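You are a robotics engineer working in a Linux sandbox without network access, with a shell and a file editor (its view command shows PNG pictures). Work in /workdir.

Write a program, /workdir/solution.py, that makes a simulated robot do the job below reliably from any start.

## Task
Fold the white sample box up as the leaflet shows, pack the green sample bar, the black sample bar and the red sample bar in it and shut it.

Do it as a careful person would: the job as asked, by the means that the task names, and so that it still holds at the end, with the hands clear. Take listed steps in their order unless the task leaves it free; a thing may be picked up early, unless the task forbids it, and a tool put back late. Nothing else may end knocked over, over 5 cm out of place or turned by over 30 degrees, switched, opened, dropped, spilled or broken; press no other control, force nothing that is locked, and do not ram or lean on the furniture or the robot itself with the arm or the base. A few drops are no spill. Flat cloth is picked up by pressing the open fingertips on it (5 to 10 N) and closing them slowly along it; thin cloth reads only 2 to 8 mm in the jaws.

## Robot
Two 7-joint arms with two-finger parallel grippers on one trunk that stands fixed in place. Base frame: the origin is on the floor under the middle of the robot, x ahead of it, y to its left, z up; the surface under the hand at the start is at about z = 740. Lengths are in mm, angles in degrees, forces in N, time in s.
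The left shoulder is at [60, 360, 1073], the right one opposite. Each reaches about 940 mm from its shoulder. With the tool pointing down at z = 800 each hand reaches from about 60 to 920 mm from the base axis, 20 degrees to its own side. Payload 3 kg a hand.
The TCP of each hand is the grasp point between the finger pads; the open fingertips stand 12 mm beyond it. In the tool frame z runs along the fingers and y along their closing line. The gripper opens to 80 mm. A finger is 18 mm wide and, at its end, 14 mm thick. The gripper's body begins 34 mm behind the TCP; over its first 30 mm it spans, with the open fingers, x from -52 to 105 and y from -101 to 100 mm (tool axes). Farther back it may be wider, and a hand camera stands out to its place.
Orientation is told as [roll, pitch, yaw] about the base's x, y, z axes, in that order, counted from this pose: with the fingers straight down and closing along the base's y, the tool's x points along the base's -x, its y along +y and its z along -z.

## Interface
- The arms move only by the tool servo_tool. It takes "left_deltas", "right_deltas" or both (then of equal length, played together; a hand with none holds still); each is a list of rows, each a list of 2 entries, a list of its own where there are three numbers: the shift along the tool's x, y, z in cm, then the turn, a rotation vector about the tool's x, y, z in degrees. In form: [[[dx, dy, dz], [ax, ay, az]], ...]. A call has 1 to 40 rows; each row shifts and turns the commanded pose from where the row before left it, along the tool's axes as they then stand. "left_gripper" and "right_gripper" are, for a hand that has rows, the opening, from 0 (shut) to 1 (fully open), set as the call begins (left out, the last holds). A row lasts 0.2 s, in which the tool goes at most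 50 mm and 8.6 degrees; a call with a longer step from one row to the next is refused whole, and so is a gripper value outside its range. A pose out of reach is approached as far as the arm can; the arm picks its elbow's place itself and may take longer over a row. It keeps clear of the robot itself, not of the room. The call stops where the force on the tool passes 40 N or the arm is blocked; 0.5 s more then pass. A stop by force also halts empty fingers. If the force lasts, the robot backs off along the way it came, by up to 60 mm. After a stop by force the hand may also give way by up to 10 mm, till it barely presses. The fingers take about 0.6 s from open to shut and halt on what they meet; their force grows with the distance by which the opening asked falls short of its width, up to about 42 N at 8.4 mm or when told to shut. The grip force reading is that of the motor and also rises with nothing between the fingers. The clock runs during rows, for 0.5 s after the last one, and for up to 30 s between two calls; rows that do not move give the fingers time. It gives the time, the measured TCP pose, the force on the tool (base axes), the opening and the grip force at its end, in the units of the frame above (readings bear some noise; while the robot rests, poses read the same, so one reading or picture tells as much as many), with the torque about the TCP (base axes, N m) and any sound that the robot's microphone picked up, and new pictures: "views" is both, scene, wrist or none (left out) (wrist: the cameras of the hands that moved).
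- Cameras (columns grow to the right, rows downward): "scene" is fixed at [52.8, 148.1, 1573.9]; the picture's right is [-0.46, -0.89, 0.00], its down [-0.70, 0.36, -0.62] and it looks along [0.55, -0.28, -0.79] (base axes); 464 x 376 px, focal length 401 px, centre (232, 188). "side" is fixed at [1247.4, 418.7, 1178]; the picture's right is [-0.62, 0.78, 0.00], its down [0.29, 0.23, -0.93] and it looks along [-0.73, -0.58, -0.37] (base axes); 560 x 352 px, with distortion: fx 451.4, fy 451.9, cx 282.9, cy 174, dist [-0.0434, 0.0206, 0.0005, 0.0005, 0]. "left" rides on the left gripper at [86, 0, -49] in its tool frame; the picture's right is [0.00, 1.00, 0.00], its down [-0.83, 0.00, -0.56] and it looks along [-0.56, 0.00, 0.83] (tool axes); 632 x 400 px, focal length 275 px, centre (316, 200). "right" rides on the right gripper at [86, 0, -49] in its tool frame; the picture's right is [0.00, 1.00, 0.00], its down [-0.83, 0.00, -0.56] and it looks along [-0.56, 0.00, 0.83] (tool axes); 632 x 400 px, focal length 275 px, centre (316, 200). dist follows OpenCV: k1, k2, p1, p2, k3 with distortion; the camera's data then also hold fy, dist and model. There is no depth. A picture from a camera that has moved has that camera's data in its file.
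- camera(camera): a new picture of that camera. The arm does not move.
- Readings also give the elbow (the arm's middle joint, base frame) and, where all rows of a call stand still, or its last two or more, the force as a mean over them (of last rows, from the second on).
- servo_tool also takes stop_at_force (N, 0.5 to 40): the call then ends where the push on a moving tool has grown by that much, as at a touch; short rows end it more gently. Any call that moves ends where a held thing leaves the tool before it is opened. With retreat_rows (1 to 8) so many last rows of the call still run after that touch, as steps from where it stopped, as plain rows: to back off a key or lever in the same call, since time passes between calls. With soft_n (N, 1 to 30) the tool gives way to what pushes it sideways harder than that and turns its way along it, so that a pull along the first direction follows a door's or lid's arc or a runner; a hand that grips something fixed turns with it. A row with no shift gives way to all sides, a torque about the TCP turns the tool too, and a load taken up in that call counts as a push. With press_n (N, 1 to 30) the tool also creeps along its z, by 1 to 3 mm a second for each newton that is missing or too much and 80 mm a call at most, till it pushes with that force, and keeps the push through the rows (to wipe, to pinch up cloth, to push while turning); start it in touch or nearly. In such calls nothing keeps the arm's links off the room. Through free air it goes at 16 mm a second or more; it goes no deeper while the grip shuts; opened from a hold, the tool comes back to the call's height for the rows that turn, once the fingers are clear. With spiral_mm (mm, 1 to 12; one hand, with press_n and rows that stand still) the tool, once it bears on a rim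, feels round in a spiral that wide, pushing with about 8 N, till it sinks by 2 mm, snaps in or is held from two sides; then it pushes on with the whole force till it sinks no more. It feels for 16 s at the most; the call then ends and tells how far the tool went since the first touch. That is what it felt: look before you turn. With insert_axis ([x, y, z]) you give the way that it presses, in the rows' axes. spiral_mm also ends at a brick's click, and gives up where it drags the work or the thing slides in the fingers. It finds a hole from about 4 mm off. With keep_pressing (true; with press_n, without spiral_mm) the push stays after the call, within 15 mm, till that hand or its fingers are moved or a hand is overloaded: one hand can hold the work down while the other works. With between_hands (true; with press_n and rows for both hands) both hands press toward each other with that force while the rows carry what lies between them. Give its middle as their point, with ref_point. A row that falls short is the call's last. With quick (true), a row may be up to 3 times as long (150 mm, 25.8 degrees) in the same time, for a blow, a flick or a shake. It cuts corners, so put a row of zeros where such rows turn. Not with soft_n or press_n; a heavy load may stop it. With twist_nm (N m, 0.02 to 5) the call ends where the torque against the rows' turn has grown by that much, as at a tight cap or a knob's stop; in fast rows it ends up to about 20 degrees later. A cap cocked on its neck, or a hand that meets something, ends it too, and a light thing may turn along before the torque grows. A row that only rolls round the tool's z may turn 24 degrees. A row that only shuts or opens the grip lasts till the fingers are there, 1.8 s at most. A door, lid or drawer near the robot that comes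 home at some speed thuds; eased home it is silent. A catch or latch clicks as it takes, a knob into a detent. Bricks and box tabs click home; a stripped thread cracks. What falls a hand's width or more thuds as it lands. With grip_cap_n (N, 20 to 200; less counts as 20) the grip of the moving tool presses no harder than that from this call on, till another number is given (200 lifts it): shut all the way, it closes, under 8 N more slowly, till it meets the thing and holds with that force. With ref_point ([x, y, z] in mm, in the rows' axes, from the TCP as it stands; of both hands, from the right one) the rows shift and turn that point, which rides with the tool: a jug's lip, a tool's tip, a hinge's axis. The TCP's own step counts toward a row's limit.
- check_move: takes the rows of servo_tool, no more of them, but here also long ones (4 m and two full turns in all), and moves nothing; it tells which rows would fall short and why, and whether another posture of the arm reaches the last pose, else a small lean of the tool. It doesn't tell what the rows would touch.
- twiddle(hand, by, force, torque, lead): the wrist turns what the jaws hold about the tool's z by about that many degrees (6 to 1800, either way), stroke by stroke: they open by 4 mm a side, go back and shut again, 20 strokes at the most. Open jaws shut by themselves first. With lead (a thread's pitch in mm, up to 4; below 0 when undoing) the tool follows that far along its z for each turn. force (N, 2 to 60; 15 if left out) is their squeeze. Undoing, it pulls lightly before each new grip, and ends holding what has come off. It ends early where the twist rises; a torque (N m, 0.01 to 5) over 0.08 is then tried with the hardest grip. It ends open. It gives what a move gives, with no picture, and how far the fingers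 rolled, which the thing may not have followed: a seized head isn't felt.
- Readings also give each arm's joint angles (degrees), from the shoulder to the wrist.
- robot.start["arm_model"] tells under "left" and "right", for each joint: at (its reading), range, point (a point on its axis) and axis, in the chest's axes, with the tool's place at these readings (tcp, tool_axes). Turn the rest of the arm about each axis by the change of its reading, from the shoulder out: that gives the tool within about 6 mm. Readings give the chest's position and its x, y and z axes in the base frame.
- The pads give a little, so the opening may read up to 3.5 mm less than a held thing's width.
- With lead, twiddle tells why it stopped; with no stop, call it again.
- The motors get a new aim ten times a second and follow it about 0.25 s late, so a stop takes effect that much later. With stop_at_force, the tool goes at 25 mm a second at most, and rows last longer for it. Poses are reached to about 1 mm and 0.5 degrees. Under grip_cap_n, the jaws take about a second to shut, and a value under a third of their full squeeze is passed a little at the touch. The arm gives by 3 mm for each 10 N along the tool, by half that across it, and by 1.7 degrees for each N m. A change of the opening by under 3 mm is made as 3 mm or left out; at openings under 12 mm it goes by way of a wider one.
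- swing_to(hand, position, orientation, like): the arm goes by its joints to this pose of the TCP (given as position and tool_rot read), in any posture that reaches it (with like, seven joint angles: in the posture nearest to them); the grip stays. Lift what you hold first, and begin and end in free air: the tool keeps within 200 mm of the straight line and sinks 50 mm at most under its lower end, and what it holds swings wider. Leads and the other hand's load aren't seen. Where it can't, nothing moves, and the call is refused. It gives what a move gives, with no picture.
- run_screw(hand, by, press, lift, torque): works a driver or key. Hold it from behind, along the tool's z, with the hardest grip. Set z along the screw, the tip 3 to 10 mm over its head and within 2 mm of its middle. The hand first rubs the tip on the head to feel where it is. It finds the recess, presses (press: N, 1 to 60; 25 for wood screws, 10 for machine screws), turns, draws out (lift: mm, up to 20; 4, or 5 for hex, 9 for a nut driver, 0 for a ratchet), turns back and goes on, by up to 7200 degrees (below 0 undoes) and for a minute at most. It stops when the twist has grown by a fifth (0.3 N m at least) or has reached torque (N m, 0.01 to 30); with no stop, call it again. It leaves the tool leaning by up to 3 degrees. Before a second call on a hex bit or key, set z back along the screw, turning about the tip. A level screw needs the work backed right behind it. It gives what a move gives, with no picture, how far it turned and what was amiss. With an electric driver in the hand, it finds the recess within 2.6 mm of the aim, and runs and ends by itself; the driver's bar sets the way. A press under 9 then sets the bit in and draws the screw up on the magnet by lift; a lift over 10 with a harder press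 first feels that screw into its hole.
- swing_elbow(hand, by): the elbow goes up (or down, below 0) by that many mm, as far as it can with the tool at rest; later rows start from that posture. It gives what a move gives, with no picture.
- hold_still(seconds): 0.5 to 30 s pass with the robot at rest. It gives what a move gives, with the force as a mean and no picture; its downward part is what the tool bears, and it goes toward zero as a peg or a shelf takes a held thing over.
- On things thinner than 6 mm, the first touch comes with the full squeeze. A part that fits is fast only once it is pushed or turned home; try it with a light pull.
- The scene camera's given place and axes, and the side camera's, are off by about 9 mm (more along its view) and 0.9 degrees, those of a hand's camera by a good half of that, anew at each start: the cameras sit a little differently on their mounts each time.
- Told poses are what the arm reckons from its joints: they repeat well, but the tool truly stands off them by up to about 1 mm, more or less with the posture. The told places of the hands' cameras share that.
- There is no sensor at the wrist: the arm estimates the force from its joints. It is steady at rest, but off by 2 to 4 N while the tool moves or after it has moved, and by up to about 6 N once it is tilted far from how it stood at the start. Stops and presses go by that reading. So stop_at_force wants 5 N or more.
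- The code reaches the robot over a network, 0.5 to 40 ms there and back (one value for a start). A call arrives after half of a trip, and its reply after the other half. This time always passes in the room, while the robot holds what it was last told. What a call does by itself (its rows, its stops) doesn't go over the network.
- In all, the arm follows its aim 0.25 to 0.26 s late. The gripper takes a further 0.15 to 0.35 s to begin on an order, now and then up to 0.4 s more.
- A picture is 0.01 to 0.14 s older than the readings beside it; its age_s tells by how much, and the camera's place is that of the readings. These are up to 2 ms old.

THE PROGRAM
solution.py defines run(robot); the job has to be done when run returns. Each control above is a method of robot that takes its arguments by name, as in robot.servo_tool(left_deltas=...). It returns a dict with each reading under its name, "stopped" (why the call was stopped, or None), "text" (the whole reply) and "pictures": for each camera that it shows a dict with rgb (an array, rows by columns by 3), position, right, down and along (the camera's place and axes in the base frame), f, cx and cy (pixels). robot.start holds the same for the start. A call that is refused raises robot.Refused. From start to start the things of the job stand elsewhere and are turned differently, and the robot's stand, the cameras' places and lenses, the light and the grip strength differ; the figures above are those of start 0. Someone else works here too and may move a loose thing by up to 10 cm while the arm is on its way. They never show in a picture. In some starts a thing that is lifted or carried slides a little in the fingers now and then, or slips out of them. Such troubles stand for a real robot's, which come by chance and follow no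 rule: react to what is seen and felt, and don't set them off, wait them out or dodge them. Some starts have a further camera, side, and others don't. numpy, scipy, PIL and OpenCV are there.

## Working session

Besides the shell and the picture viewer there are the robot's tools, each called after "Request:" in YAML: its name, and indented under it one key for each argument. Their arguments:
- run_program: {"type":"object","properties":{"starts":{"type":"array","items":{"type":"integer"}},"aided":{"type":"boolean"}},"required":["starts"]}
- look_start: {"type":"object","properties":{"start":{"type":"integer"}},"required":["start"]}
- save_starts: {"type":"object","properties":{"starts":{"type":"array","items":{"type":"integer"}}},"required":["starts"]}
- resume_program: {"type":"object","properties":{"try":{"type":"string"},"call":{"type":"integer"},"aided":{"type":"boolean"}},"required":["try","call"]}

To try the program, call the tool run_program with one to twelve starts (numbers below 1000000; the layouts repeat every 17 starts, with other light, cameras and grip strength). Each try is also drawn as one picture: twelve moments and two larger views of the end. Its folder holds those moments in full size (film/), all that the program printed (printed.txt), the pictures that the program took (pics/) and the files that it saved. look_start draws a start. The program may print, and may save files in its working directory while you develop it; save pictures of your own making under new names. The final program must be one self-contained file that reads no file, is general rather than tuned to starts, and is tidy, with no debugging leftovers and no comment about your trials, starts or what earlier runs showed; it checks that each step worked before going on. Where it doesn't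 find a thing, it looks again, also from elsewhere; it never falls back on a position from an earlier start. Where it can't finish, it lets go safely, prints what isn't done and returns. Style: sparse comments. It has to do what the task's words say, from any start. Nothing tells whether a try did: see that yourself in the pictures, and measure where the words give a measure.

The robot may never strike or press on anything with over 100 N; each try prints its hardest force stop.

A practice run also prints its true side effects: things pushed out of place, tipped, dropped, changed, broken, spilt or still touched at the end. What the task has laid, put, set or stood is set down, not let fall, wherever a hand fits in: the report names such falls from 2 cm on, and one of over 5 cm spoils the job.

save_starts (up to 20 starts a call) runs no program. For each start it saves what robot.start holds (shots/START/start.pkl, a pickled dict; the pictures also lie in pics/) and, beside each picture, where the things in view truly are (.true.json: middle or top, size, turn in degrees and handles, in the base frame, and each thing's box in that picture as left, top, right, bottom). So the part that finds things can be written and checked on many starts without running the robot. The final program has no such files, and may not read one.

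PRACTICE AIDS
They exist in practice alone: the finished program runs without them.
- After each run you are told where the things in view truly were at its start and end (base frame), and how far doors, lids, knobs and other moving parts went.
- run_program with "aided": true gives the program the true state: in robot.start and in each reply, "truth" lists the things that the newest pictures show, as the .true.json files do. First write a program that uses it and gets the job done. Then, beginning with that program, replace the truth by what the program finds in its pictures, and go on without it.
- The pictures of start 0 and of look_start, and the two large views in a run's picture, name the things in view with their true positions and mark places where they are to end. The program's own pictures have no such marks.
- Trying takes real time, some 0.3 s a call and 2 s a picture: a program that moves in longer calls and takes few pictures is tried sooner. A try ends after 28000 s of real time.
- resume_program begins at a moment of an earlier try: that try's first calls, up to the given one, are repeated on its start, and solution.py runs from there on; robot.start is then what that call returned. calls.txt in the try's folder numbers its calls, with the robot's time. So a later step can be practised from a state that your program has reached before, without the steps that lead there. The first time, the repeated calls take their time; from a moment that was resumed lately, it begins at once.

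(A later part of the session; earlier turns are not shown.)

```bash
cd /workdir && sed -n 1,420p src/c_job.py
```

```text
def on_lid(back, lid, r, depth=0.0):
    """(u, z) of the point r along the lid and `depth` inside it, at these two hinge angles."""
    (c0, s0), (c1, s1) = cs(back), cs(back + lid)
    return -BASE_U - WALL * c0 - r * c1 + depth * s1, CARD / 2 + WALL * s0 + r * s1 + depth * c1


def ramp(*keys, n=6):
    """Rows of values running evenly from each key to the next."""
    keys = np.array(keys, float)
    return [a + (b - a) * (k + 1) / n for a, b in zip(keys, keys[1:]) for k in range(n)]


def gap_to(points, frame, half):
    """Distance of points on the table from a rectangle; below 0 inside it."""
    d = np.abs((points - frame.xy) @ frame.axes[:2, :2]) - half
    return np.linalg.norm(np.maximum(d, 0), axis=-1) + np.minimum(d.max(-1), 0)


def outline(frame, half):
    ring = [(a, b) for a in np.linspace(-1, 1, 7) for b in np.linspace(-1, 1, 7) if 1 in (abs(a), abs(b))]
    return frame.xy + (np.array(ring) * half) @ frame.axes[:2, :2].T


class Job:
    def __init__(self, robot):
        self.arms = Arms(robot)
        self.eyes = Eyes(robot)
        self.box = None
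        self.seen = dict.fromkeys(HINGES, 0.0)
        self.angle = dict(self.seen)
        self.mishaps = []
        self.bars = {}
        self.crowded = set()
        self.leaflets = []
        self.left_edge = self.near_edge = None
        self.pictures = []
        self.locked = False
        self.doing, self.attempt, self.refusals = 'finding the box', 0, 0

    # Looking

    def view(self, frame, u, v, z, yaw=90):
        """Pictures from both hands, held side by side over the frame."""
        arms = self.arms
        poses = {h: frame.pose((u, v * h, z), rz(-yaw * h)) for h in HANDS}
        try:
            arms.move({h: [arms.raised(h, 110), poses[h]] for h in HANDS}, rest=1)
        except Blocked:
            self.let_go()
        for h in HANDS:
            arms.straighten(h, poses[h])
        arms.sync()
        return [self.eyes.picture(h) for h in HANDS]

    def overview(self, x=520):
        return self.view(Frame(x, -90), 0, 205, 380)

    def survey(self):
        self.arms.move({h: [self.arms.raised(h, 380)] for h in HANDS}, grip=0)
        for x in (520, 580, 460):
            pictures = self.overview(x)
            self.box = self.eyes.find_box(pictures, self.angle, grid(range(380, 780, 20), range(-400, 200, 20)), range(-90, 91, 8))
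            over = Frame(520, self.box.xy[1])
            pictures += self.view(over, 120, 150, 330, 180) + self.view(over, -120, 150, 330, 0)
            self.box = self.eyes.calibrate(pictures, self.box)
            self.left_edge, self.near_edge = self.eyes.table_edges(pictures)
            if self.box is not None and self.left_edge is not None:
                self.scan_bars()
                return
        raise Stuck('the flat box was not found')

    def look(self):
        """Finds the box and reads its hinge angles. A lowered lid or a surprise gets a second view."""
        fixed = LOCKED if self.locked else ('top', 'inner') if self.arms.clicks >= 2 else ()
        loose = [part for part in HINGES if part not in fixed]
        packed = [bar for bar in self.bars.values() if self.in_box(bar)]
        likely = [self.angle, self.seen] + [{**self.seen, **change} for change in self.mishaps]
        self.pictures, self.mishaps = [], []
        for attempt in range(4):
            u, z = ((-50, 280), (50, 380))[attempt % 2]
            new = self.view(Frame(*self.box.xy), u, 135, z) if attempt < 2 else self.overview(440 + 40 * attempt)
            self.pictures = self.pictures[-2:] + new
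            if attempt == 0 and self.angle['lid'] > 50:
                continue
            found = self.eyes.read_box(self.pictures, self.box, likely, loose, packed)
            if found and (attempt or differ(found[1], self.angle) < 20):
                self.box, self.seen = found
                self.angle = dict(self.seen)
                return
        raise Stuck('the box is lost from sight')

    def note_bars(self, pictures):
        places = grid(range(350, 1050, 6), range(-560, self.left_edge, 6))
        for name in SLOTS:
            bar = self.eyes.find_bar(pictures, name, places, self.bars.get(name))
            if bar is not None:
                self.bars[name] = bar
            elif name in self.bars and self.in_box(self.bars[name]):
                del self.bars[name]

    def scan_bars(self, x=660):
        pictures = self.view(Frame(x, self.left_edge - 230), 0, 150, 380, 0)
        self.note_bars(pictures)
        return pictures

    # Steps

    def work(self):
        self.survey()
        self.look()
        for s in HANDS:
            self.step('folding up a side', lambda: self.angle['side', s] > 62, lambda: self.fold_side(s), self.first_place)
        for f in (-1, 1):
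            for s in HANDS:
                self.step('turning in an ear', lambda: self.angle['ear', s, f] > 62, lambda: self.fold_ear(s, f),
                          self.first_place)
        self.step('rolling over the front wall', self.is_locked, self.fold_front, self.front_place)
        self.locked = True
        self.angle.update(LOCKED)
        for s in HANDS:
            self.step('creasing a back ear', lambda: self.angle['ear', s, -1] > 85, lambda: self.tuck_ear(s), self.lid_place)
        self.step('folding up the flap', lambda: self.angle['flap'] > 85, self.fold_flap, self.lid_place)
        for s in HANDS:
            self.step('folding up a wing', lambda: self.angle['wing', s] > 38, lambda: self.fold_wing(s), self.lid_place)
        self.step('raising the back wall', lambda: self.angle['back'] > 28, self.raise_back, self.last_place)
        self.leaflets = self.eyes.find_leaflets(self.scan_bars())
        self.look()
        for name in SLOTS:
            self.step(f'packing the {name} bar', lambda: self.packed(name), lambda: self.pack(name), self.last_place, 10)
        self.step('shutting the lid', self.is_shut, self.shut, self.last_place)

    def step(self, name, done, act, place, tries=6):
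        """Repeats an action, with the box at its place, till a look shows that it has worked."""
        self.doing, self.attempt, self.refusals, moves = name, 0, 0, 0
        while not done():
            if self.attempt == tries or moves == 8:
                raise Stuck('it did not work after several tries')
            try:
                if self.astray(place()):
                    moves += 1
                    (self.shift if self.locked else self.drag)(place())
                else:
                    self.attempt += 1
                    act()
            except (Blocked, self.arms.robot.Refused) as why:
                print(f'{name}: {why}')
                self.refusals += 'out of reach' in str(why)
                self.let_go()
            self.look()

    def let_go(self):
        arms, clear = self.arms, 200 if self.locked else 105
        for h in HANDS:
            try:
                width = float(arms.read(h, 'grip_width'))
                if width > 1:
                    arms.grip(h, 80 if width > 8 and not self.locked else min(width + 10, 80))
                if arms.tip(h)[2] < TABLE + clear:
                    back = shifted(arms.aim[h], -50 * arms.aim[h][1][:, 2])
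                    arms.go(h, shifted(arms.aim[h], 8 * UP), back, step=10)
                    arms.go(h, arms.raised(h, clear), step=25)
            except (Blocked, arms.robot.Refused):
                arms.sync()

    # Where the box is worked on: at the table's left edge, far from the leaflet and short of the bars

    def place(self, x, room):
        nearest = min((outline(bar, BAR[:2] / 2)[:, 0].min() for bar in self.bars.values()
                       if gap_to(bar.xy, self.box, (BASE_U, BASE_V)) > 0), default=np.inf)
        return Frame(np.clip(nearest - room, x - 40, x), self.left_edge - 92)

    def first_place(self):
        return self.place(500, 210)

    def front_place(self):
        return self.first_place() if self.angle['front'] < 12 else self.box

    def lid_place(self):
        # The flap's edge must lie well on the table or well beyond it, for a finger to catch it.
        length = BASE_U + WALL + LID + FLAP
        on, off = self.near_edge + length + 36, self.near_edge + length - 18
        return self.place(max(on, 575) if on < 600 else min(off, 575), 115)

    def last_place(self):
        return Frame(545, self.left_edge - 92)

    def astray(self, place):
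        return np.linalg.norm(self.box.xy - place.xy) > 11 or abs(self.box.yaw - place.yaw) > 3.5

    def slide_box(self, place, poses):
        """Moves the hands that hold the box as one with it; `poses` gives them for a box frame."""
        n = int(max(np.linalg.norm(place.xy - self.box.xy) / 12, abs(wrap(place.yaw - self.box.yaw)) / 2.5)) + 1
        rows = [poses(self.box.toward(place, (k + 1) / n)) for k in range(n)]
        self.arms.move({h: [row[h] for row in rows] for h in rows[0]}, rest=2)
        self.box = place

    def drag(self, place):
        """Slides the blank under two fingertips, one behind the other."""
        def strain(spots):
            cost = 0
            for box in (self.box, place):
                at = {h: box.world((*spots[h], 0))[:2] for h in HANDS}
                far = np.array([np.linalg.norm(at[h] - shoulder(h)) for h in HANDS])
                cost += (3 * np.maximum(far - 760, 0) + 0.3 * np.maximum(470 - far, 0)).sum()
                cost += 3 * max(at[-1][1] - at[1][1], 0) + sum(max(self.near_edge + 30 - x, 0) * 3 for x, _ in at.values())
            return cost

        def poses(box, z):
            return {h: box.pose((*spots[h], z), sideways(h, 10)) for h in HANDS}

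        arms = self.arms
        options = [{f: (u, 12 * f + 8), -f: (u - 225, 8 - 12 * f)} for f in HANDS for u in (30, 110)]
        spots = sorted(options, key=strain)[self.refusals % len(options)]
        arms.move({h: [pose] for h, pose in poses(self.box, 70).items()}, grip=0)
        arms.move({h: [pose] for h, pose in poses(self.box, 9).items()}, guard=12)
        if arms.lean(dict.fromkeys(HANDS, -UP), 10, 7, 16) is None:
            raise Blocked('no card under the fingers')
        held = {h: (self.box.local(p), self.box.axes.T @ axes) for h, (p, axes) in arms.aim.items()}
        self.slide_box(place, lambda box: {h: (box.world(p), box.axes @ axes) for h, (p, axes) in held.items()})

    def pinch_front(self, h, v=0, lean=0):
        def pose(box, z=18):
            return box.pose((BASE_U - 3.2, v, z), sideways(h, lean))

        self.arms.go(h, pose(self.box, 100), pose(self.box, 58), grip=34, step=30)
        self.arms.go(h, pose(self.box), guard=12)
        if not 7 < self.arms.grip(h, 5, 5) < 16:
            raise Blocked('the front wall is not between the fingers')
        return pose

    def unpinch(self, h, pose):
        self.arms.grip(h, 34, 3)
        self.arms.go(h, pose(self.box, 110), grip=34, step=25)

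    def shift(self, place):
        h = 1 if self.box.xy[1] > 0 else -1
        pose = self.pinch_front(h)
        self.slide_box(place, lambda box: {h: pose(box)})
        self.unpinch(h, pose)

    # Folding

    def hold_down(self, h, u, v, turn, force, other):
        """Pins the card with shut fingers while the other hand waits at the pose `other`."""
        arms = self.arms
        z = CARD - min((turn @ DOWN @ vec(x, y, 0))[2] for x in (-7, 7) for y in (-13, 13))
        arms.move({h: [self.box.pose((u, v + 25 * h, 105), turn)], -h: [other]}, grip=0)
        arms.go(h, self.box.pose((u, v, 60), turn), self.box.pose((u, v, z + 5), turn), guard=14)
        if arms.lean({h: -UP}, force + 2 * min(self.attempt - 1, 2), 10, 26) is None:
            raise Blocked('no card under the fingers')

    def lift_edge(self, h, hinge, heading, length, turn, angle, holder):
        """Catches a panel's free edge with the outside of the shut fingers.

        Returns a function that gives the hand's pose for the panel's angle.
        """
        arms, out = self.arms, rz(heading)[:, 0]

        def pose(a, r, lift=0):
            c, s = cs(a)
            return self.box.pose(vec(*hinge, CARD / 2) + out * (r * c + 14) + UP * (r * s - 2 * max(c, 0) + lift), turn)

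        def beside(lift):
            return shifted(pose(angle, length - 10, lift), self.box.axes @ out * (10 * cs(angle)[0] + 6))

        self.hold_down(-h, *holder, beside(95))
        arms.go(h, beside(45))
        arms.go(h, beside(5), guard=12)
        free = arms.read(h, 'ft_force')[2]
        arms.go(h, beside(-0.7), step=0.8, rest=1)
        # A finger that slides on the table judders, so it is set just clear of where it has felt it.
        lift = np.interp(arms.read(h, 'ft_force')[2] - free, (0, 1, 8), (0.3, 1.2, 3))
        arms.go(h, beside(lift + 2), beside(lift - 0.7), step=1.4)
        # An arm that pulls toward its body rises a little, so that push is aimed downward.
        inward = -self.box.axes @ out - 0.17 * max(out[0], 0) * UP
        gone = arms.lean({h: inward}, 12 + 2 * min(self.attempt, 4), 7, 24 if angle < 15 else 16)
        if gone is None and angle < 15:
            raise Blocked('the edge was missed')
        first = length + 6 - gone if angle < 15 else length - 10
        return lambda a: pose(a, np.interp(a, (25, 60), (first, length - 10)))

    def start_angle(self, part):
        return self.angle[part] if self.angle[part] > 6 else 0

    def fold_over(self, h, part, hinge, length, holder, top, hold):
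        angle = self.start_angle(part)
        pose = self.lift_edge(h, hinge, 90 * h, length, np.eye(3), angle, holder)
        self.arms.go(h, *[pose(a) for a in np.linspace(angle, top, int((top - angle) / 5) + 2)[1:]], rest=2)
        if hold:
            self.arms.wait(hold)
        away = shifted(pose(0.45 * top), self.box.axes @ vec(0, 22 * h, 8))
        self.arms.go(h, *[pose(a) for a in np.linspace(top, 0.55 * top, 6)], away, shifted(away, 70 * UP))
        self.angle[part] = 0.56 * top

    def fold_side(self, s):
        # Card springs back to under 0.6 of its deepest fold, so creases are overbent and held.
        self.fold_over(s, ('side', s), (35, s * (BASE_V - 0.5)), WALL, (-35, -s * 41, sideways(-s, 12), 22), 136, 5)

    def lid_holder(self, h, u, v, yaw, roll, lean):
        return u, -h * v, rz(-h * yaw) @ ry(-roll) @ sideways(h, lean), 22

    def fold_wing(self, s):
        # The wings are left springy: their rubbing on the sides is what keeps the lid shut.
        self.fold_over(s, ('wing', s), (-205, s * LID_V), WING, self.lid_holder(-s, -167, -43, 38, -12, 19),
                       92 + 6 * self.attempt, 0)

    def fold_flap(self):
        arms, angle, top = self.arms, self.start_angle('flap'), 172
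        hinge, out, r = vec(-BASE_U - WALL - LID, 15, CARD / 2), vec(-1, 0, 0), FLAP - 10

        def spun(t):
            c, s = cs(t)
            return self.box.pose(hinge + out * (2 + 14 * c + 8 * s) + UP * (r - 4), ry(-t / 9) @ rz(t - 90))

        def over(a):
            c, s = cs(a)
            return self.box.pose(hinge + (r - 2) * (out * c + UP * s) + 9 * (out * s - UP * c), ry(-10), (0, 0, 3))

        pose = self.lift_edge(1, hinge[:2], 180, FLAP, rz(-90), angle, self.lid_holder(-1, -170, -42, 47, 13, 21))
        arms.go(1, *[pose(a) for a in np.linspace(angle, 85, 18)[1:]], *[spun(t) for t in range(0, 91, 15)],
                *[over(a) for a in np.linspace(95, top, 16)], rest=2)
        arms.wait(5)
        arms.go(1, *[over(a) for a in np.linspace(top, 90, 7)], shifted(over(90), 80 * UP))
        self.angle['flap'] = 0.58 * top

    def fold_ear(self, s, f):
        """Turns an ear in with the fingers loosely astride it; f is 1 at the front, -1 at the back."""
        arms, side, start = self.arms, self.angle['side', s], self.start_angle(('ear', s, f))

        def pose(a, z=27, wall=86):
            lean, (c, n), d = rx(-s * (90 - wall)), cs(a), 39 + 2 * f
            point = vec(f * 74, s * BASE_V, CARD / 2) + lean @ vec(f * c * d, -s * n * d, z)
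            return self.box.pose(point, lean @ rz(-s * f * a - (0 if f > 0 else 180 * s)))

        holder = (-200, -s * 20, sideways(-s, 8)) if f > 0 else (150, -s * 20, rz(s * 20) @ sideways(-s, 12))
        self.hold_down(-s, *holder, 12, pose(start, 110))
        arms.go(s, pose(start, 55, side), grip=26, rest=2)
        arms.go(s, pose(start, 27, side), guard=12)
        arms.go(s, pose(start), grip=6, rest=4)
        arms.go(s, *[pose(a) for a in np.arange(start + 5, 146, 5)], guard=15)
        arms.wait(5)
        arms.go(s, *[pose(a) for a in range(138, 80, -7)], pose(85, 90), grip=14)
        self.angle['ear', s, f] = 80

    def tuck_ear(self, s):
        """Overbends a back ear till it rests square and no longer stands in the back wall's way."""
        def pose(a, z=40, back=0):
            c, n = cs(a)
            return self.box.pose((-74 - 34 * c - 1.5 * n - back, s * (BASE_V - 34 * n + 1.5 * c - 9), z),
                                 sideways(s, 13), (0, 14 * s, -4))

        arms, start, top = self.arms, min(self.angle['ear', s, -1], 80), 155 + 3 * self.attempt
        arms.go(s, self.box.pose((-140, 130 * s, 150), sideways(s, 13)), grip=0)
        held = self.pinch_front(-s, -55 * s, 20)
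        arms.go(s, pose(start, 105, 8), pose(start, 70, 8), step=25)
        arms.go(s, pose(start, 40, 8), guard=12)
        arms.go(s, *[pose(a) for a in np.linspace(start, top, 14)], rest=2)
        arms.wait(4)
        arms.go(s, *[pose(a) for a in np.linspace(top, 85, 7)], pose(85, 40, 4), pose(85, 115, 4))
        self.unpinch(-s, held)
        self.angle['ear', s, -1] = 91

    def at_front(self, u, z, tilt=0, y=0, lean=0):
        """Left hand astride the front wall; y picks the point across the fingertips."""
        return self.box.pose((u, 24, z), ry(tilt) @ sideways(1, lean), (0, y, 12))

    def is_rolled(self):
        return self.angle['front'] > 76  # only its tabs keep the wall from springing back

    def is_locked(self):
        return self.is_rolled() and self.arms.clicks >= (2 if self.attempt < 3 else 1)

    def fold_front(self):
        arms, at = self.arms, self.at_front
        self.mishaps = [{'front': 45, 'top': 50, 'inner': inner} for inner in (20, 60)] + [{'front': 30}]
        if self.is_rolled():
            arms.go(1, at(73.5, 100), at(73.5, 58), grip=40, step=30)
            arms.go(1, at(73.5, 8), guard=15)
        else:
            arms.clicks = 0
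            edge = folded(self.angle)[list(PANELS).index('inner'), :, 1].mean(0)[::2] - (BASE_U, CARD / 2)
            if bearing(edge) < 65:
                self.lift_front(edge)
            else:
                self.right_front()
            for z, tilt, width in ((35, 25, 40), (33, 15, 36), (31, 5, 33), (27, 0, 28), (18, 0, 26), (8, 0, 26)):
                arms.go(1, at(78.5, z, tilt, width / 2), grip=width, rest=3, guard=25)
            for tilt, width, grip in ((0, 22, 16), (6, 19, 10), (6, 15, 6), (0, 11, 4)):
                arms.go(1, at(78.5, 8, tilt, width / 2), grip=grip, rest=6, guard=25)
        self.angle.update(LOCKED)
        self.seat_tabs()
        if arms.clicks >= 2:
            self.mishaps = []

    def lift_front(self, edge):
        """Raises the wall by its free edge; the leading finger carries that over till the trailing one meets the wall."""
        arms, at = self.arms, self.at_front
        start, holder = bearing(edge) if bearing(edge) > 6 else 0, rz(-42) @ ry(-12) @ sideways(-1, 17)
        self.lift_edge(1, (BASE_U, 24), 0, np.linalg.norm(edge), sideways(1), start, (-42, -4, holder, 22))
        lift = [(cs(a), 82 - max(0, a - 25) * 0.2) for a in np.arange(start + 2, 72, 2.5)]
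        arms.go(1, *[at(BASE_U + r * c, CARD / 2 + r * s - 2 * c, 0, -14) for (c, s), r in lift])
        arms.go(1, at(86, 70, 5, -33), grip=38, rest=3)
        arms.go(1, *[at(*key, -33) for key in ((65, 70, 15), (50, 66, 22), (38, 59, 25), (31, 54, 25))], guard=25)
        arms.go(1, at(79, 35, 35, 22), grip=44, rest=3, guard=25)
        arms.go(-1, self.box.pose((-50, -12, 25), holder), self.box.pose((-100, -120, 110), holder))

    def right_front(self):
        """Stands a half rolled wall up from outside, with all of it between the open fingers."""
        def pose(a, gap=0, width=80):
            (c, s), off = cs(a), 3 + gap
            return self.at_front(BASE_U + 36 * c + off * s, max(CARD / 2 + 36 * s - off * c, 21),
                                 np.interp(a, (60, 90), (35, 43)), width / 2, 13)

        arms, start = self.arms, min(self.angle['front'], 80)
        entry = pose(start, 9)
        self.hold_down(-1, -165, -20, sideways(-1, 6), 18, shifted(entry, 90 * UP))
        arms.go(1, shifted(entry, 55 * UP + self.box.axes @ vec(15, 0, 0)), grip=80, rest=3)
        arms.go(1, entry, guard=12)
```

```bash
cd /workdir && sed -n 420,700p src/c_job.py
```

```text
        arms.go(1, entry, guard=12)
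        arms.go(1, *[pose(a) for a in np.linspace(start, 90, 12)], guard=25)
        for width in (68, 56, 44):
            arms.go(1, pose(90, 0, width), grip=width, rest=3, guard=25)
        arms.go(1, self.at_front(79, 35, 35, 22), rest=1, guard=25)

    def seat_tabs(self):
        """The left hand rocks the squeezed double wall to start the tabs in their slots; the right presses them home."""
        def above(v, z):
            return self.box.pose((64, v, z), ry(5) @ sideways(-1, 39))

        def clicked():
            return arms.clicks >= 2

        arms, at = self.arms, self.at_front
        if not 7 < arms.grip(1, 0) < 15:
            raise Blocked('the double wall is not between the fingers')
        arms.go(-1, arms.raised(-1, 110), above(-120, 110), above(-70, 73), grip=0)
        arms.go(-1, above(-70, 61), guard=15)
        arms.go(1, at(73.5, 2), at(73.5, 2, -10), step=2, rest=2)
        arms.lean({-1: -UP}, 14, 6, 22, clicked)
        arms.go(1, at(73.5, 8, -10), grip=20, rest=4)
        arms.go(1, at(73.5, 14), grip=70, rest=3)
        if not clicked():
            arms.lean({-1: -UP}, 18, 2, 14, clicked)
        arms.go(1, at(73.5, 100, lean=10), step=25)
        arms.go(-1, above(-70, 68), above(-80, 110), step=20)

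    # The lid

    def on_wing(self, s, back, lid, v, depth, lean, tilt=0):
        """Shut fingers with the inner edge of their tips at v, `depth` inside the lid's plane."""
        u, z = on_lid(back, lid, 108, depth)
        return self.box.pose((u, s * v, z), ry(tilt) @ sideways(s, lean), (-9, 0, 12))

    def behind_wing(self, s, back, lid, v, lean, out=0):
        """Fingertips against the outside of a wing that flares from the lid."""
        c, n = cs(min(self.angle['wing', s], 62))
        depth = ((v - LID_V) * n - CARD / 2) / c - 14 * cs(back + lid)[1]
        return self.on_wing(s, back, lid, v + out, depth, lean)

    def raise_back(self):
        arms, start = self.arms, max(self.angle['back'] - 8, 0)
        entry = self.behind_wing(1, start, 0, 106, 40, 35)
        arms.go(1, shifted(entry, 130 * UP), grip=0)
        held = self.pinch_front(-1, -55, 20)
        arms.go(1, entry, step=25)
        keys = (start, 0, 106, 40), (start + 20, 0, 103, 40), (60, 3, 102, 38), (92, 12, 102, 35)
        arms.go(1, *[self.behind_wing(1, *key) for key in [keys[0]] + ramp(*keys, n=8)], step=10, rest=2)
        arms.wait(5)
        away = self.behind_wing(1, 35, 0, 102, 38, 45)
        arms.go(1, *[self.behind_wing(1, *key) for key in ramp(keys[-1], (35, 0, 102, 38), n=10)], away,
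                shifted(away, 130 * UP))
        self.unpinch(-1, held)
        self.angle['back'] = 48

    def is_shut(self):
        return self.angle['back'] > 82 and self.angle['lid'] > 85 and min(self.angle['wing', s] for s in HANDS) > 60

    def shut(self):
        if self.angle['back'] < 78 or self.angle['lid'] < 60:
            self.lower_lid()
        else:
            self.press_lid()

    def lower_lid(self):
        """Takes the lid by its wings, squeezes them square and leads them in between the sides."""
        arms, back, lid = self.arms, self.angle['back'] - 8, self.angle['lid']
        entry = {s: self.behind_wing(s, back, lid, 104, 38, 38) for s in HANDS}
        arms.move({s: [shifted(entry[s], 90 * UP), entry[s]] for s in HANDS}, grip=0, step=25)
        keys = (back, lid, 104, 38), (90, 10, 107, 30)
        arms.move({s: [self.behind_wing(s, *key) for key in [keys[0]] + ramp(*keys, n=16)] for s in HANDS}, step=10)
        arms.move({s: [self.on_wing(s, 90, 10, 94, 2, 30)] for s in HANDS}, step=3)
        squeeze = arms.lean({s: self.box.axes @ vec(0, -s, 0) for s in HANDS}, 8, 2, 12)
        if squeeze is None:
            raise Blocked('the lid is not between the fingers')
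        keys = ramp((10, 0), (35, 22), (55, 30), (76, 30))
        arms.move({s: [self.on_wing(s, 90, a, 94 - squeeze, 2, 30, tilt) for a, tilt in keys] for s in HANDS}, rest=2)
        away = {s: self.on_wing(s, 90, 76, 118, 2, 30, 30) for s in HANDS}
        arms.move({s: [away[s]] for s in HANDS}, step=5)
        arms.move({s: [shifted(away[s], 110 * UP)] for s in HANDS}, step=25)
        self.angle.update(back=90, lid=76)
        self.angle.update({('wing', s): 88 for s in HANDS})

    def press_lid(self):
        arms, h = self.arms, 1 if self.box.xy[1] > 0 else -1
        u, z = on_lid(self.angle['back'], self.angle['lid'], 115, -CARD)
        arms.go(h, self.box.pose((u, 0, z + 70), rz(0)), self.box.pose((u, 0, z + 22), rz(0)), grip=0, step=30)
        arms.go(h, self.box.pose((42, 0, 39), rz(0)), feel=12)
        arms.wait(2)
        arms.go(h, arms.raised(h, 60), self.box.pose((71, 0, 54), rz(0)), step=8)
        arms.lean({h: -UP}, 15, 8, 20)
        arms.go(h, arms.raised(h, 70), step=8)
        self.angle['lid'] = 90

    # The bars

    def in_box(self, bar):
        corners = (outline(bar, BAR[:2] / 2) - self.box.xy) @ self.box.axes[:2, :2]
        return bar.level and bool((np.abs(corners) < (60, 84)).all())

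    def packed(self, name):
        self.note_bars(self.pictures)
        bar = self.bars.get(name)
        if bar is None or not self.in_box(bar):
            return False
        v = self.box.local(bar.origin)[1]
        return SLOTS[name] == 0 or (v / SLOTS[name] > 0.88 and abs(wrap(bar.yaw - self.box.yaw, 180)) < 12)

    def room_for(self, name, bar):
        """The least gap between the open fingers round a bar and the other bars and the walls."""
        tips, shanks = outline(bar, (10, 42)), outline(bar, (11, 50))
        gaps = [gap_to(tips, other, BAR[:2] / 2).min() for key, other in self.bars.items() if key != name]
        walls = gap_to(shanks, self.box, (BASE_U, BASE_V))
        return min(gaps + [-walls.max() - 3 if gap_to(bar.xy, self.box, (BASE_U, BASE_V)) < 0 else walls.min() - 8])

    def nearer_hand(self, xy):
        h = min(HANDS, key=lambda h: np.linalg.norm(xy - shoulder(h)))
        return h, np.linalg.norm(xy - shoulder(h))

    def clearance(self, pose):
        """How far the hand's body keeps from the leaflets and from what lies on the table, up to 25 mm."""
        points = pose[0] + HAND @ pose[1].T
        gaps = [25, points[:, 2].min() - TABLE - 10]
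        for leaflet in self.leaflets:
            x, y, z = (leaflet.local(points) @ rx(-60)).T
            gaps.append(np.linalg.norm(np.maximum([np.abs(x) - 211, -y - 302, z], 0), axis=0).min())
        return min(gaps)

    def grasp(self, h, bar):
        """The hand's turn, in the bar's frame, for gripping it across its width."""
        yaw = -h * bar.yaw + h * bearing(bar.xy - shoulder(h))
        turns = [(rz(half), wrap(yaw + half - 70) + 70) for half in (0, 180)]
        return max(((turn, self.clearance(bar.pose((0, 0, 6), turn)) - abs(at - 110) / 40) for turn, at in turns if -75 < at < 212),
                   key=lambda option: option[1])

    def pack(self, name):
        for x in (660, 540, 740):
            if name not in self.bars:
                self.scan_bars(x)
        if name not in self.bars:
            raise Blocked('the bar is not to be seen')
        bar = self.bars[name]
        h, distance = self.nearer_hand(bar.xy)
        outer = [self.box.local(self.bars[key].origin)[1] for key in SLOTS if SLOTS[key] and key in self.bars]
        near_box = gap_to(bar.xy, self.box, (BASE_U, BASE_V)) < 0
        if SLOTS[name] == 0 and len(outer) == 2 and min(map(abs, outer)) < 56 and not near_box:
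            self.spread(h, np.mean(outer))
        elif bar.level and (distance > REACH or name in self.crowded or self.room_for(name, bar) < 2
                            or self.grasp(h, bar)[1] < 12):
            self.slide_bar(h, name)
        else:
            self.carry_bar(h, name)

    def stand_by(self, h):
        return Frame(*self.box.xy).pose((-30, 250 * h, 330), sideways(h))

    def hover(self, h, name, pose):
        """Moves over a bar and looks again, as it may have been moved. Returns the bar and the picture."""
        arms, before = self.arms, self.bars.pop(name)
        arms.move({h: [arms.raised(h, 200), shifted(pose, 70 * UP), pose], -h: [self.stand_by(-h)]}, rest=1)
        picture = self.eyes.picture(h)
        bar = self.eyes.find_bar([picture], name, before.xy + grid(around(0, 120, 5), around(0, 120, 5)), before)
        if bar is None:
            raise Blocked('the bar is no longer there')
        self.bars[name] = bar
        if np.linalg.norm(bar.xy - before.xy) > 12 or abs(wrap(bar.yaw - before.yaw)) > 12:
            raise Blocked('the bar has moved')
        return bar, picture

    def slide_bar(self, h, name):
        """Draws a bar to a spot where it can be gripped, with a fingertip on its top."""
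        def pose(xy, z, twist=0, lean=0):
            d = xy - shoulder(h)
            tilt = np.clip((np.linalg.norm(d) - 755) / 2.8, 0, 42)
            return ROOM.pose((*xy, z + 9), rz(bearing(d)) @ rx(-lean) @ ry(-tilt) @ rz(h * (twist - 180)), (0, 0, 3))

        def stance(places):
            return max(grid((0, -25, 25, 50, 75), (0, 10, 20)),
                       key=lambda how: min(self.clearance(pose(xy, top, *how)) for xy in places) - np.abs(how) @ (0.03, 0.2))

        arms, bar = self.arms, self.bars[name]
        top = bar.z + BAR[2]
        arms.grip(h, 0, 0)
        bar, picture = self.hover(h, name, pose(bar.xy + (shoulder(h) - bar.xy) * 0.03, 120, *stance([bar.xy])))
        by = self.free_spot(name, bar, picture) - bar.xy
        way = bar.xy + by * (4 / np.linalg.norm(by) + np.linspace(0, 1, int(np.linalg.norm(by) / 8) + 2)[:, None])
        how = stance(way)
        arms.go(h, pose(way[0], top + 100, *how), pose(way[0], top + 30, *how), step=25)
        arms.go(h, pose(way[0], top + 8, *how), guard=12)
        if not arms.go(h, pose(way[0], top - 8, *how), step=2, feel=6):
            raise Blocked('no bar under the finger')
        z = (arms.aim[h][0] + arms.aim[h][1][:, 2] * 3)[2] - TABLE - 9 - 2
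        self.bars[name] = Bar(*(bar.xy + by), bar.yaw, bar.z)
        self.crowded.discard(name)
        arms.go(h, *[pose(xy, z, *how) for xy in way], rest=1)

    def free_spot(self, name, bar, picture):
        """The nearest spot within reach that has room for the hand and a clear way to it."""
        others = [other for key, other in self.bars.items() if key != name]
        inside = gap_to(bar.xy, self.box, (BASE_U, BASE_V)) < 0
        clutter = (1 - picture.wood) * ~picture.cover([bar.world(HALO)]) * (not inside)
        best, least = None, np.inf
        for by in grid(range(-220, 61, 10), range(-120, 121, 10)):
            there = Bar(*(bar.xy + by), bar.yaw, bar.z)
            h, distance = self.nearer_hand(there.xy)
            if distance > REACH - 18 or np.linalg.norm(by) < (35 if name in self.crowded else 10):
                continue
            way = np.vstack([outline(bar, BAR[:2] / 2 + 2) + by * t for t in np.linspace(0.2, 1, 5)])
            swept = np.vstack([way, outline(there, (10, 42))])
            rub = (sum(max(0, 2 - gap_to(way, other, BAR[:2] / 2).min()) for other in others)
                   + picture.pick(clutter, picture.project(np.c_[swept, np.full(len(swept), TABLE + 4)])).sum() / 2
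                   + max(0, way[:, 1].max() + 5 - self.left_edge) * (not inside))
            tight = max(0, 8 - self.room_for(name, there)) + max(0, 20 - self.grasp(h, there)[1])
            cost = np.linalg.norm(by) + 10 * rub + 30 * tight
            if cost < least:
                best, least = there.xy, cost
        if best is None:
            raise Stuck('the bar is out of reach')
        return best

    def spread(self, h, v):
        """Pushes the two outer bars apart by opening the fingers between them."""
        def pose(v, z):
            return self.box.pose((-3, v, z), rz(-180 * h))

        arms = self.arms
        arms.move({h: [shifted(pose(v, 200), self.box.axes @ vec(60, 0, 0)), pose(v, 30)], -h: [self.stand_by(-h)]}, grip=0)
        arms.go(h, pose(v, 8), guard=10)
        arms.go(h, pose(0, 8), step=4)
        arms.grip(h, 52, 5)
        arms.go(h, pose(0, 70), shifted(pose(0, 200), self.box.axes @ vec(60, 0, 0)), grip=44, step=25)

    def carry_bar(self, h, name):
        def over(z):
            return bar.pose((0, 0, z), turn)

        def slot(z):
            return self.box.pose((-3, SLOTS[name], z), rz(-180 * h))

        arms, bar = self.arms, self.bars[name]
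        turn, _ = self.grasp(h, bar)
        arms.grip(h, 54, 0)
        bar, _ = self.hover(h, name, over(110))
        arms.go(h, over(55))
        self.crowded.add(name)
        arms.go(h, over(6), guard=12)
        self.crowded.discard(name)
        if not 34 < arms.grip(h, 0, 5) < 44:
            raise Blocked('the bar is not between the fingers')
        del self.bars[name]
        high = 60 if bar.level else 85
        lifted = shifted(over(6), UP * (high - 6 - bar.z))
        try:
            arms.go(h, lifted, slot(high), slot(32), step=25, carry=True)
            arms.go(h, slot(5), feel=7, carry=True)
            if arms.tip(h)[2] > TABLE + 20:
                raise Blocked('something lies in the bar\'s place')
        except Blocked:
            if 34 < arms.read(h, 'grip_width') < 44 and arms.grip(h, 0) > 34:
                arms.go(h, arms.raised(h, high), lifted, shifted(over(6), 20 * UP), step=20)
                arms.go(h, over(2), feel=7)
            raise
        arms.grip(h, 47)
        self.bars[name] = Bar(*slot(0)[0][:2], self.box.yaw, CARD)
        arms.go(h, slot(70), shifted(slot(200), self.box.axes @ vec(60, 0, 0)), grip=47, step=25)


def run(robot):
    job = Job(robot)
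    try:
        job.work()
        print('The box is folded, packed and shut.')
    except (Stuck, Blocked, robot.Refused) as why:
        job.let_go()
        print(f'Not done: {job.doing} and what follows it ({why}).')
```

```bash
cd /workdir && cat src/z_dev.py && cat mk.py && cat lg.sh odd.sh jl.sh && cat dry2.py && ls runs | tail -12
```

```text
# ---- dev shim
import pickle, time, copy, builtins
def print(*a):
    t=' '.join(map(str,a)); open('log.txt','a').write(t+'\n')
    if t.startswith(('DONE','NOT DONE')): builtins.print(t[:150])
NAMES={'front':'front wall','top':'wall top','inner':'inner wall','back':'back wall','lid':'lid','flap':'lid flap'}
SHORT={'front':'fw','top':'wt','inner':'iw','back':'bw','lid':'lid','flap':'lf'}
for s_,n_,c_ in ((1,'right','+'),(-1,'left','-')):
    NAMES.update({('side',s_):n_+' side',('wing',s_):n_+' lid wing',('ear',s_,1):n_+' front ear',('ear',s_,-1):n_+' back ear'})
    SHORT.update({('side',s_):'s'+c_,('wing',s_):'w'+c_,('ear',s_,1):'fe'+c_,('ear',s_,-1):'be'+c_})
np.set_printoptions(precision=0,suppress=True,linewidth=200)
def truebox(T,old=None):
    b=T.get('white sample box')
    if b is None: return old
    c=np.array(b['centre'][:2]); d=[]
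    for a,z in (('right side','left side'),('right front ear','left front ear'),('right back ear','left back ear')):
        a,z=(T.get('white sample box '+k) for k in (a,z))
        if a and z and abs(a['now']-z['now'])<20: d.append(np.array(a['pivot'][:2])-z['pivot'][:2])
    y0=wrap(b['yaw']-90,180); yaw=bearing(np.sum(d,0))-90 if d else y0
    return Frame(*c,np.clip(yaw,y0-.5,y0+.5))
class Spy:
    def __init__(s,robot,n=0):
        s.r=robot; s.start=robot.start; s.Refused=robot.Refused; s.n=n; s.T={}; s.all={}; s.shots=[]; s.t=0; s.verbose=False
    def __getattr__(s,name):
        f=getattr(s.r,name)
        def g(**k):
            s.n+=1; r=f(**k); s.t=r.get('time',s.t)
            if name=='camera':
                new={t['name']:t for t in r.get('truth',[])}; s.T.update(new); s.all.update(new); s.shots.append((s.n,k['camera']))
            else:
                s.T={}
                if r.get('stopped') and not (s.job.doing.startswith('packing') and 'as was asked' in r['stopped']): print('   !',s.n,r['stopped'][:70])
                if 'passed its limit' in (r.get('stopped') or ''):
                    for h in HANDS: print('     ',HANDS[h],np.array(r[HANDS[h]+'_position']),np.array(r[HANDS[h]+'_joint angles']),np.array(r[HANDS[h]+'_ft_force']),np.array(r[HANDS[h]+'_moment'])*10)
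                    for c in ('scene','side'):
                        if c in s.start['pictures'] or s.verbose:
                            try: s.n+=1; s.r.camera(camera=c)
                            except s.Refused: s.n-=1
                if s.job.box is not None:
                    b=s.job.box; import traceback
                    w=[x for x in traceback.extract_stack()[:-1] if x.name not in('go','move','servo','grip','wait','<lambda>','lean','g')][-1]
                    o=''
                    for h in HANDS:
                        if 1:
                            R=Rotation.from_euler('xyz',r[HANDS[h]+'_tool_rot'],degrees=True).as_matrix()@DOWN
                            o+=f" {HANDS[h][0].upper()}{b.local(r[HANDS[h]+'_position']+R@TIP)} F{np.array(r[HANDS[h]+'_ft_force'])@b.axes} g{r[HANDS[h]+'_grip_width']:.0f}"
                    if s.verbose>1:
                        q=s.r.camera(camera='scene'); s.n+=1; T={t['name']:t for t in q.get('truth',[])}
                        o+=' '+' '.join(f"{SHORT[p]}={T['white sample box '+NAMES[p]]['now']:.0f}" for p in WATCH if 'white sample box '+NAMES[p] in T)
                        if 'white sample box' in T: o+=f" box{b.local(T['white sample box']['centre'])[:2]}"
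                    print('     >',s.n,w.name,' '.join(o.split()),*[l for l in r['text'].splitlines() if 'heard' in l])
                    open('joints.txt','a').write(repr((s.n,w.name,[list(map(float,r[HANDS[h]+'_joint angles'])) for h in HANDS]))+'\n')
            return r
        return g
def run(robot):
    state=None
    if RESUME: state=[l for l in pickle.load(open(f'/workdir/runs/{RESUME[0]}/looks.pkl','rb')) if l['call']<=RESUME[1]][-1]
    spy=Spy(robot,RESUME[1] if RESUME else 0); job=spy.job=Job(spy); job.doing='survey'; job.attempt=0; E=job.eyes; looks=[]; last={}
    true_angle=dict.fromkeys(HINGES,0.0)
    KEEP=('box','angle','seen','bars','left_edge','near_edge','locked','leaflets')
    def truth_box(pictures,box,angle,*a):
        angle=angle[0] if isinstance(angle,list) else angle
        return truebox(spy.T,box),{p:float(spy.T.get('white sample box '+NAMES[p],{'now':angle[p]})['now']) for p in HINGES}
    def truth_bar(pictures,name,*a,**k):
        t=spy.T.get(name+' sample bar')
        if t is None: print('   no truth for',name); t=spy.all.get(name+' sample bar')
        return t and Bar(*t['centre'][:2],a[1].yaw+wrap(t['yaw']+90-a[1].yaw,180),t['foot_top_z'][0]-TABLE)
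    if 'box' in TRUTH: E.read_box=truth_box
    if 'bar' in TRUTH: E.find_bar=truth_bar
    elif 'truth' in robot.start:
        fb=E.find_bar
        def find_bar(pictures,name,*a,**k):
            b=fb(pictures,name,*a,**k); t=spy.T.get(name+' sample bar')
            if t:
                e=None if b is None else np.r_[b.xy-t['centre'][:2],b.z+TABLE-t['foot_top_z'][0],wrap(b.yaw-t['yaw']-90,180)]
                if (e is not None and np.abs(e).max()>5) or (e is None and (len(pictures)==1 or t['centre'][0]<job.box.xy[0]+170)): print('   bar error',spy.n,name,e,t['centre'],t['tilt'])
            return b
        E.find_bar=find_bar
    look=job.look
    def look2():
        before=dict(box=(*job.box.xy,job.box.yaw),angle=dict(job.angle)); t0=time.process_time(); look(); cpu=time.process_time()-t0
        tb,ta=truth_box(None,job.box,job.angle) if spy.T else (job.box,job.angle)
        ch=' '.join(f'{SHORT[p]}={ta[p]:.0f}' for p in HINGES if abs(ta[p]-last.get(p,0))>=3)
        for p in HINGES:
            if abs(ta[p]-last.get(p,0))>=3: last[p]=ta[p]
        err=' '.join(f'{SHORT[p]}{job.angle[p]-ta[p]:+.0f}' for p in HINGES if abs(job.angle[p]-ta[p])>(8 if p not in ('top','inner') else 25))
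        e=np.r_[job.box.xy-tb.xy,job.box.yaw-tb.yaw]
        if np.abs(e*[1,1,2]).max()>2.4: err+=f' box{e}'
        print(spy.n,f'{spy.t:.0f}s',job.doing.split(' ',1)[-1][-14:],job.attempt,f'({tb.xy[0]:.0f},{tb.xy[1]:.0f},{tb.yaw:.0f})',ch,'ERR '+err if err else '',f'cpu{cpu:.0f}' if cpu>20 else '')
        looks.append(dict(call=spy.n,shots=spy.shots[-len(job.pictures):],before=before,truth=dict(spy.T),doing=job.doing,cams={h:dict(copy.deepcopy(vars(c))) for h,c in E.cameras.items()},clicks=job.arms.clicks,
            state={k:dump(getattr(job,k,None)) for k in KEEP}))
        pickle.dump(looks,open('looks.pkl','wb'))
    def dump(x):
        if isinstance(x,Bar): return ('B',*x.values)
        if isinstance(x,Frame): return ('F',*x.xy,x.yaw,x.z)
        if isinstance(x,dict): return {k:dump(v) for k,v in x.items()}
        return [dump(v) for v in x] if isinstance(x,list) else x
    def undump(x):
        if isinstance(x,tuple): return (Frame if x[0]=='F' else Bar)(*x[1:])
        if isinstance(x,dict): return {k:undump(v) for k,v in x.items()}
        return [undump(v) for v in x] if isinstance(x,list) else x
    job.look=look2
    pic=E.picture; shots=[]
    def picture(h):
        p=pic(h); shots.append((spy.n,h,job.doing,{k:v for k,v in spy.T.items() if 'bar' in k or 'leaflet' in k or k=='white sample box'})); pickle.dump(shots,open('shots.pkl','wb')); return p
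    E.picture=picture
    fl=E.find_leaflets
    def find_leaflets(P):
        L=fl(P); l=spy.all.get('sample box leaflet'); l=l and Frame(*l['centre'][:2],l['yaw']+180); (len(L)<2 or l is None or np.linalg.norm(L[0].world((211,0,0))[:2]-l.world((211,96.5,0))[:2])>8) and print('   leaflets',[x.world((211,0,0))[:2] for x in L],l and (l.world((211,96.5,0))[:2],round(wrap(l.yaw)))); return L
    E.find_leaflets=find_leaflets
    step=job.step
    def step2(name,*a,**k):
        if any(x in name for x in STOP): raise Stuck('dev stop')
        spy.verbose=max([v for x,v in VERBOSE.items() if x in name],default=0); step(name,*a,**k)
    job.step=step2
    if state:
        for k,v in state['state'].items(): setattr(job,k,undump(v))
        for h in HANDS: vars(E.cameras[h]).update(state['cams'][h])
        job.arms.clicks=state['clicks']; job.survey=lambda:None
        if 'front' in state['doing'] and not job.locked: job.mishaps=[{'front': 45, 'top': 50, 'inner': i} for i in (20, 60)]
    try: experiment(job,spy) if 'experiment' in globals() else job.work(); print('DONE',round(spy.t))
    except (Stuck,Blocked,robot.Refused) as why: job.let_go(); print('NOT DONE',job.doing,why)
    except Exception as why:
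        import traceback; print(traceback.format_exc()[-900:]); print('NOT DONE crash',repr(why))
"python mk.py [truth=box,bar] [resume=RUN:CALL] [stop=a,b] [verbose=a:1,b:2] [watch=bw,lid] | final"
import sys
o=dict(a.split('=') for a in sys.argv[1:] if '=' in a); L=lambda k:[x for x in o.get(k,'').split(',') if x]
src=''.join(open(f'/workdir/src/{f}.py').read() for f in ('a_base','b_eyes','c_job'))
if 'final' not in sys.argv:
    r=o.get('resume'); r=r and (r.split(':')[0],int(r.split(':')[1]))
    src+=open('/workdir/src/z_dev.py').read()+f"\nTRUTH={L('truth')}; RESUME={r}; STOP={L('stop')}; VERBOSE={ {x.split(':')[0]:int(x.split(':')[1]) for x in L('verbose')} }\nWATCH=[p for p in HINGES if SHORT[p] in {L('watch')}]\n"
src+=open(o['exp']).read() if 'exp' in o else ''
compile(src,'solution.py','exec'); open('/workdir/solution.py','w').write(src)
#!/bin/bash
# lg.sh RUN [from to] : summary, or call lines
for d in /workdir/runs/$1*; do echo "== $(basename $d)"
if [ -z "$2" ]; then grep -v '^     >' $d/log.txt | cut -c1-170; else awk -v a=$2 -v b=$3 '$1==">" && $2>=a && $2<=b' $d/log.txt | cut -c7-170; fi; done
#!/bin/bash
# odd.sh RUN : anomalies only
for d in /workdir/runs/$1*; do echo "== $(basename $d)"
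grep -v '^     >' $d/log.txt | awk '/^[0-9]+ [0-9]+s /{ if ($0 ~ /ERR|cpu/ || ($0 !~ / bar |the lid/ && $0 ~ / [2-9] \(/) || $0 ~ / bar [4-9] \(|the lid [3-9] \(/) print; next} {print}' | cut -c1-150; done
#!/bin/bash
# jl.sh RUNDIR a b : calls with joints
python - "$@" <<'P'
import sys
d,a,b=sys.argv[1],int(sys.argv[2]),int(sys.argv[3]); hand=sys.argv[4] if len(sys.argv)>4 else 'LR'
J={}
for l in open(f'/workdir/runs/{d}/joints.txt'):
    n,w,q=eval(l); J[n]=q
for l in open(f'/workdir/runs/{d}/log.txt'):
    t=l.split()
    if t and t[0]=='>' and a<=int(t[1])<=b:
        s=' '.join(t[1:]); head,rest=s.split(' L[',1); L,R=rest.split(' R[',1)
        print(head,*[f'{k}[{x} q{[round(v) for v in q]}'.replace('.','').replace(',','').replace('[ ','[') for k,x,q in zip('LR',(L,R),J[int(t[1])]) if k in hand])
P
"kinematic dry run of src: python dry2.py starts margin"
import sys,json,numpy as np,geo,arm,traceback
from tools import load,truth
from scipy.spatial.transform import Rotation as Rot
G={}; exec(''.join(open(f'src/{f}.py').read() for f in ('a_base','b_eyes','c_job')),G); globals().update({k:v for k,v in G.items() if k[0]!='_'})
MARGIN=int(sys.argv[2]) if len(sys.argv)>2 else 8
geo.pts.__defaults__=(14,)
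KEY={'front':'fw','top':'wt','inner':'iw','back':'bw','lid':'lid','flap':'lf'}
for s_,n in ((1,'r'),(-1,'l')): KEY.update({('side',s_):n+'s',('wing',s_):n+'lw',('ear',s_,1):n+'fe',('ear',s_,-1):n+'be'})
class Fake:
    class Refused(Exception): pass
    def __init__(s,n):
        s.start=load(n); s.r=dict(s.start); s.T=truth(n); s.t=0; s.calls=0; s.g={1:80,-1:80}; s.worst={}
        s.p={h:(np.array(s.r[HANDS[h]+'_position']),Rot.from_euler('xyz',s.r[HANDS[h]+'_tool_rot'],degrees=True).as_matrix()@DOWN) for h in HANDS}
        l=s.T['sample box leaflet']; s.leaf=Frame(*l['centre'][:2],l['yaw']+180)
    def reply(s):
        s.calls+=1
        for h,(p,R) in s.p.items():
            s.r[HANDS[h]+'_position']=p; s.r[HANDS[h]+'_tool_rot']=Rot.from_matrix(R@DOWN).as_euler('xyz',degrees=True)
            f=s.where()[0]
            s.r[HANDS[h]+'_grip_width']=(s.g[h]>5)*s.g[h] or (40 if f=='carry_bar' else 9 if f in('pinch_front','seat_tabs') else 0)
        s.r['text']=''; return dict(s.r)
    def where(s):
        st=[f for f in traceback.extract_stack() if f.filename=='<string>' and f.name not in('go','move','servo','grip','step','work','<lambda>','run','lean')]
        return (st[-1].name,st[-1].lineno-NB) if st else ('',0)
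    def hold_still(s,seconds): s.t+=seconds; return s.reply()
    def servo_tool(s,**k):
        hs=[h for h in HANDS if HANDS[h]+'_deltas' in k]; n=len(k[HANDS[hs[0]]+'_deltas']); assert 1<=n<=40; s.t+=.5
        for h in hs:
            if HANDS[h]+'_gripper' in k: s.g[h]=80*k[HANDS[h]+'_gripper']; assert 0<=s.g[h]<=80
        for i in range(n):
            d=0
            for h in hs:
                a,b=map(np.array,k[HANDS[h]+'_deltas'][i]); p,R=s.p[h]; assert np.linalg.norm(a)<=5 and np.linalg.norm(b)<=8.6,(a,b,s.where())
                s.p[h]=p+R@a*10,R@about(b); d=max(d,np.linalg.norm(a)*10)
            s.t+=max(.2,d/25 if 'stop_at_force' in k else 0)
            if i%3==1 or i==n-1: s.check(hs,i%6==1 or i==n-1)
        return s.reply()
    def note(s,kind,val,what,lim):
        if val<lim:
            key=(s.job.doing[-12:],kind); what=(what,*s.where())
            if key not in s.worst or val<s.worst[key][0]: s.worst[key]=(round(val),what)
    def check(s,hs,full):
        d=geo.handhand(s.p[1],s.g[1],s.p[-1],s.g[-1]); s.note('hh',*d,MARGIN)
        for h in hs:
            p,R=s.p[h]
            for k,P in geo.cloud(s.g[h]).items():
                Q=s.leaf.local(P@R.T+p); a=np.array([0,-169,265.])/314; w=Q-[0,96,0]; t=np.clip(w@a,0,314)
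                d=np.linalg.norm(w-t[:,None]*a-np.c_[np.clip(w[:,0],-210,210),0*t,0*t],axis=1).min(); s.note('leaf',d,k,25)
            b=s.job.box
            if b is not None and p[2]<1000:
                c,e=geo.handcard(b.local(p),b.axes.T@R,s.g[h],{KEY[k]:v for k,v in s.job.angle.items()},-2000); s.note('card',*c,min(MARGIN,4)); s.job.doing.startswith('raising') or s.note('table',*e,MARGIN)
        if full:
            Q={}
            for h in HANDS:
                if h in hs or h not in s.Q: s.Q[h]=arm.nominal(HANDS[h],*s.p[h])
                Q[h],e=s.Q[h]; s.note('reach',-e,(h,Q[h].round().tolist()),-.5); s.note('j6',Q[h][5],h,-12); s.note('j4',Q[h][3],h,50)
            for a in arm.armarm(Q[1],Q[-1]): 'flap' in s.job.doing or s.note('arm',a[0],a[1:],185 if 'fore' in a else 135)
    Q={}
NB=len((open('src/a_base.py').read()+open('src/b_eyes.py').read()).splitlines())
def lean(s,dirs,force,first,limit,enough=None):
    if enough: s.clicks=2
    s.move({h:[shifted(s.aim[h],d*(5 if d[2] else min(first,5)))] for h,d in dirs.items()},rest=8); return first+7 if first>2 else 4
Arms.lean=lean; Arms.straighten=lambda s,h,p:None
mv=Arms.move
def move(s,*a,**k): mv(s,*a,**k); return bool(k.get('feel'))
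Arms.move=move
for n in map(int,sys.argv[1].split(',')):
    r=Fake(n); job=r.job=Job(r); T=r.T; b=T['white sample box']; box0=Frame(*b['centre'][:2],b['yaw']-90)
    bars={k:Bar(*T[k+' sample bar']['centre'][:2],T[k+' sample bar']['yaw']+90) for k in SLOTS}
    class Pic:
        wood=np.ones((4,4)); cover=lambda s,x:np.zeros((4,4),bool); project=lambda s,p:p[:,:2]; pick=lambda s,i,p:np.zeros(len(p))
    E=job.eyes; E.picture=lambda *a:Pic(); E.find_box=lambda *a:box0; E.calibrate=lambda *a:box0; E.table_edges=lambda p:map(int,json.load(open('edges.json'))[str(n)])
    E.read_box=lambda p,box,angle,*a:(box,dict(angle[0])); E.find_bar=lambda p,name,*a:bars[name]
    E.find_leaflets=lambda p:[Frame(*r.leaf.world((0,96.5,0))[:2],r.leaf.yaw)]
    def wrap_(name,after):
        f=getattr(job,name)
        def g(*a): out=f(*a); after(out,*a); return out
        setattr(job,name,g)
    at=lambda v:Bar(*job.box.world((-3,v,0))[:2],0,3)
    wrap_('carry_bar',lambda o,h,k:bars.update({k:at(SLOTS[k])})); wrap_('spread',lambda o,*a:bars.update(green=at(60),black=at(-60)))
    wrap_('free_spot',lambda o,k,bar,p:(bars.update({k:Bar(*o,bar.yaw)}),print('  slide',k,bar.xy.round(),o.round())))
    if len(sys.argv)>3: ff=job.fold_front; job.fold_front=lambda:(job.angle.update(zip(('front','top','inner'),map(int,sys.argv[3].split(',')))),ff())
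    job.doing='survey'; job.work()
    print('start',n,'time',round(r.t),'calls',r.calls)
    for k,v in r.worst.items():
        if k[1] in ('leaf','reach','arm','hh','j4') or 'front' in k[0]: print('  ',k,v)
051_start3
052_start16
053_start16
054_start0
054_start2
054_start4
054_start5
054_start6
054_start8
055_start8
056_start8
057_start8
```

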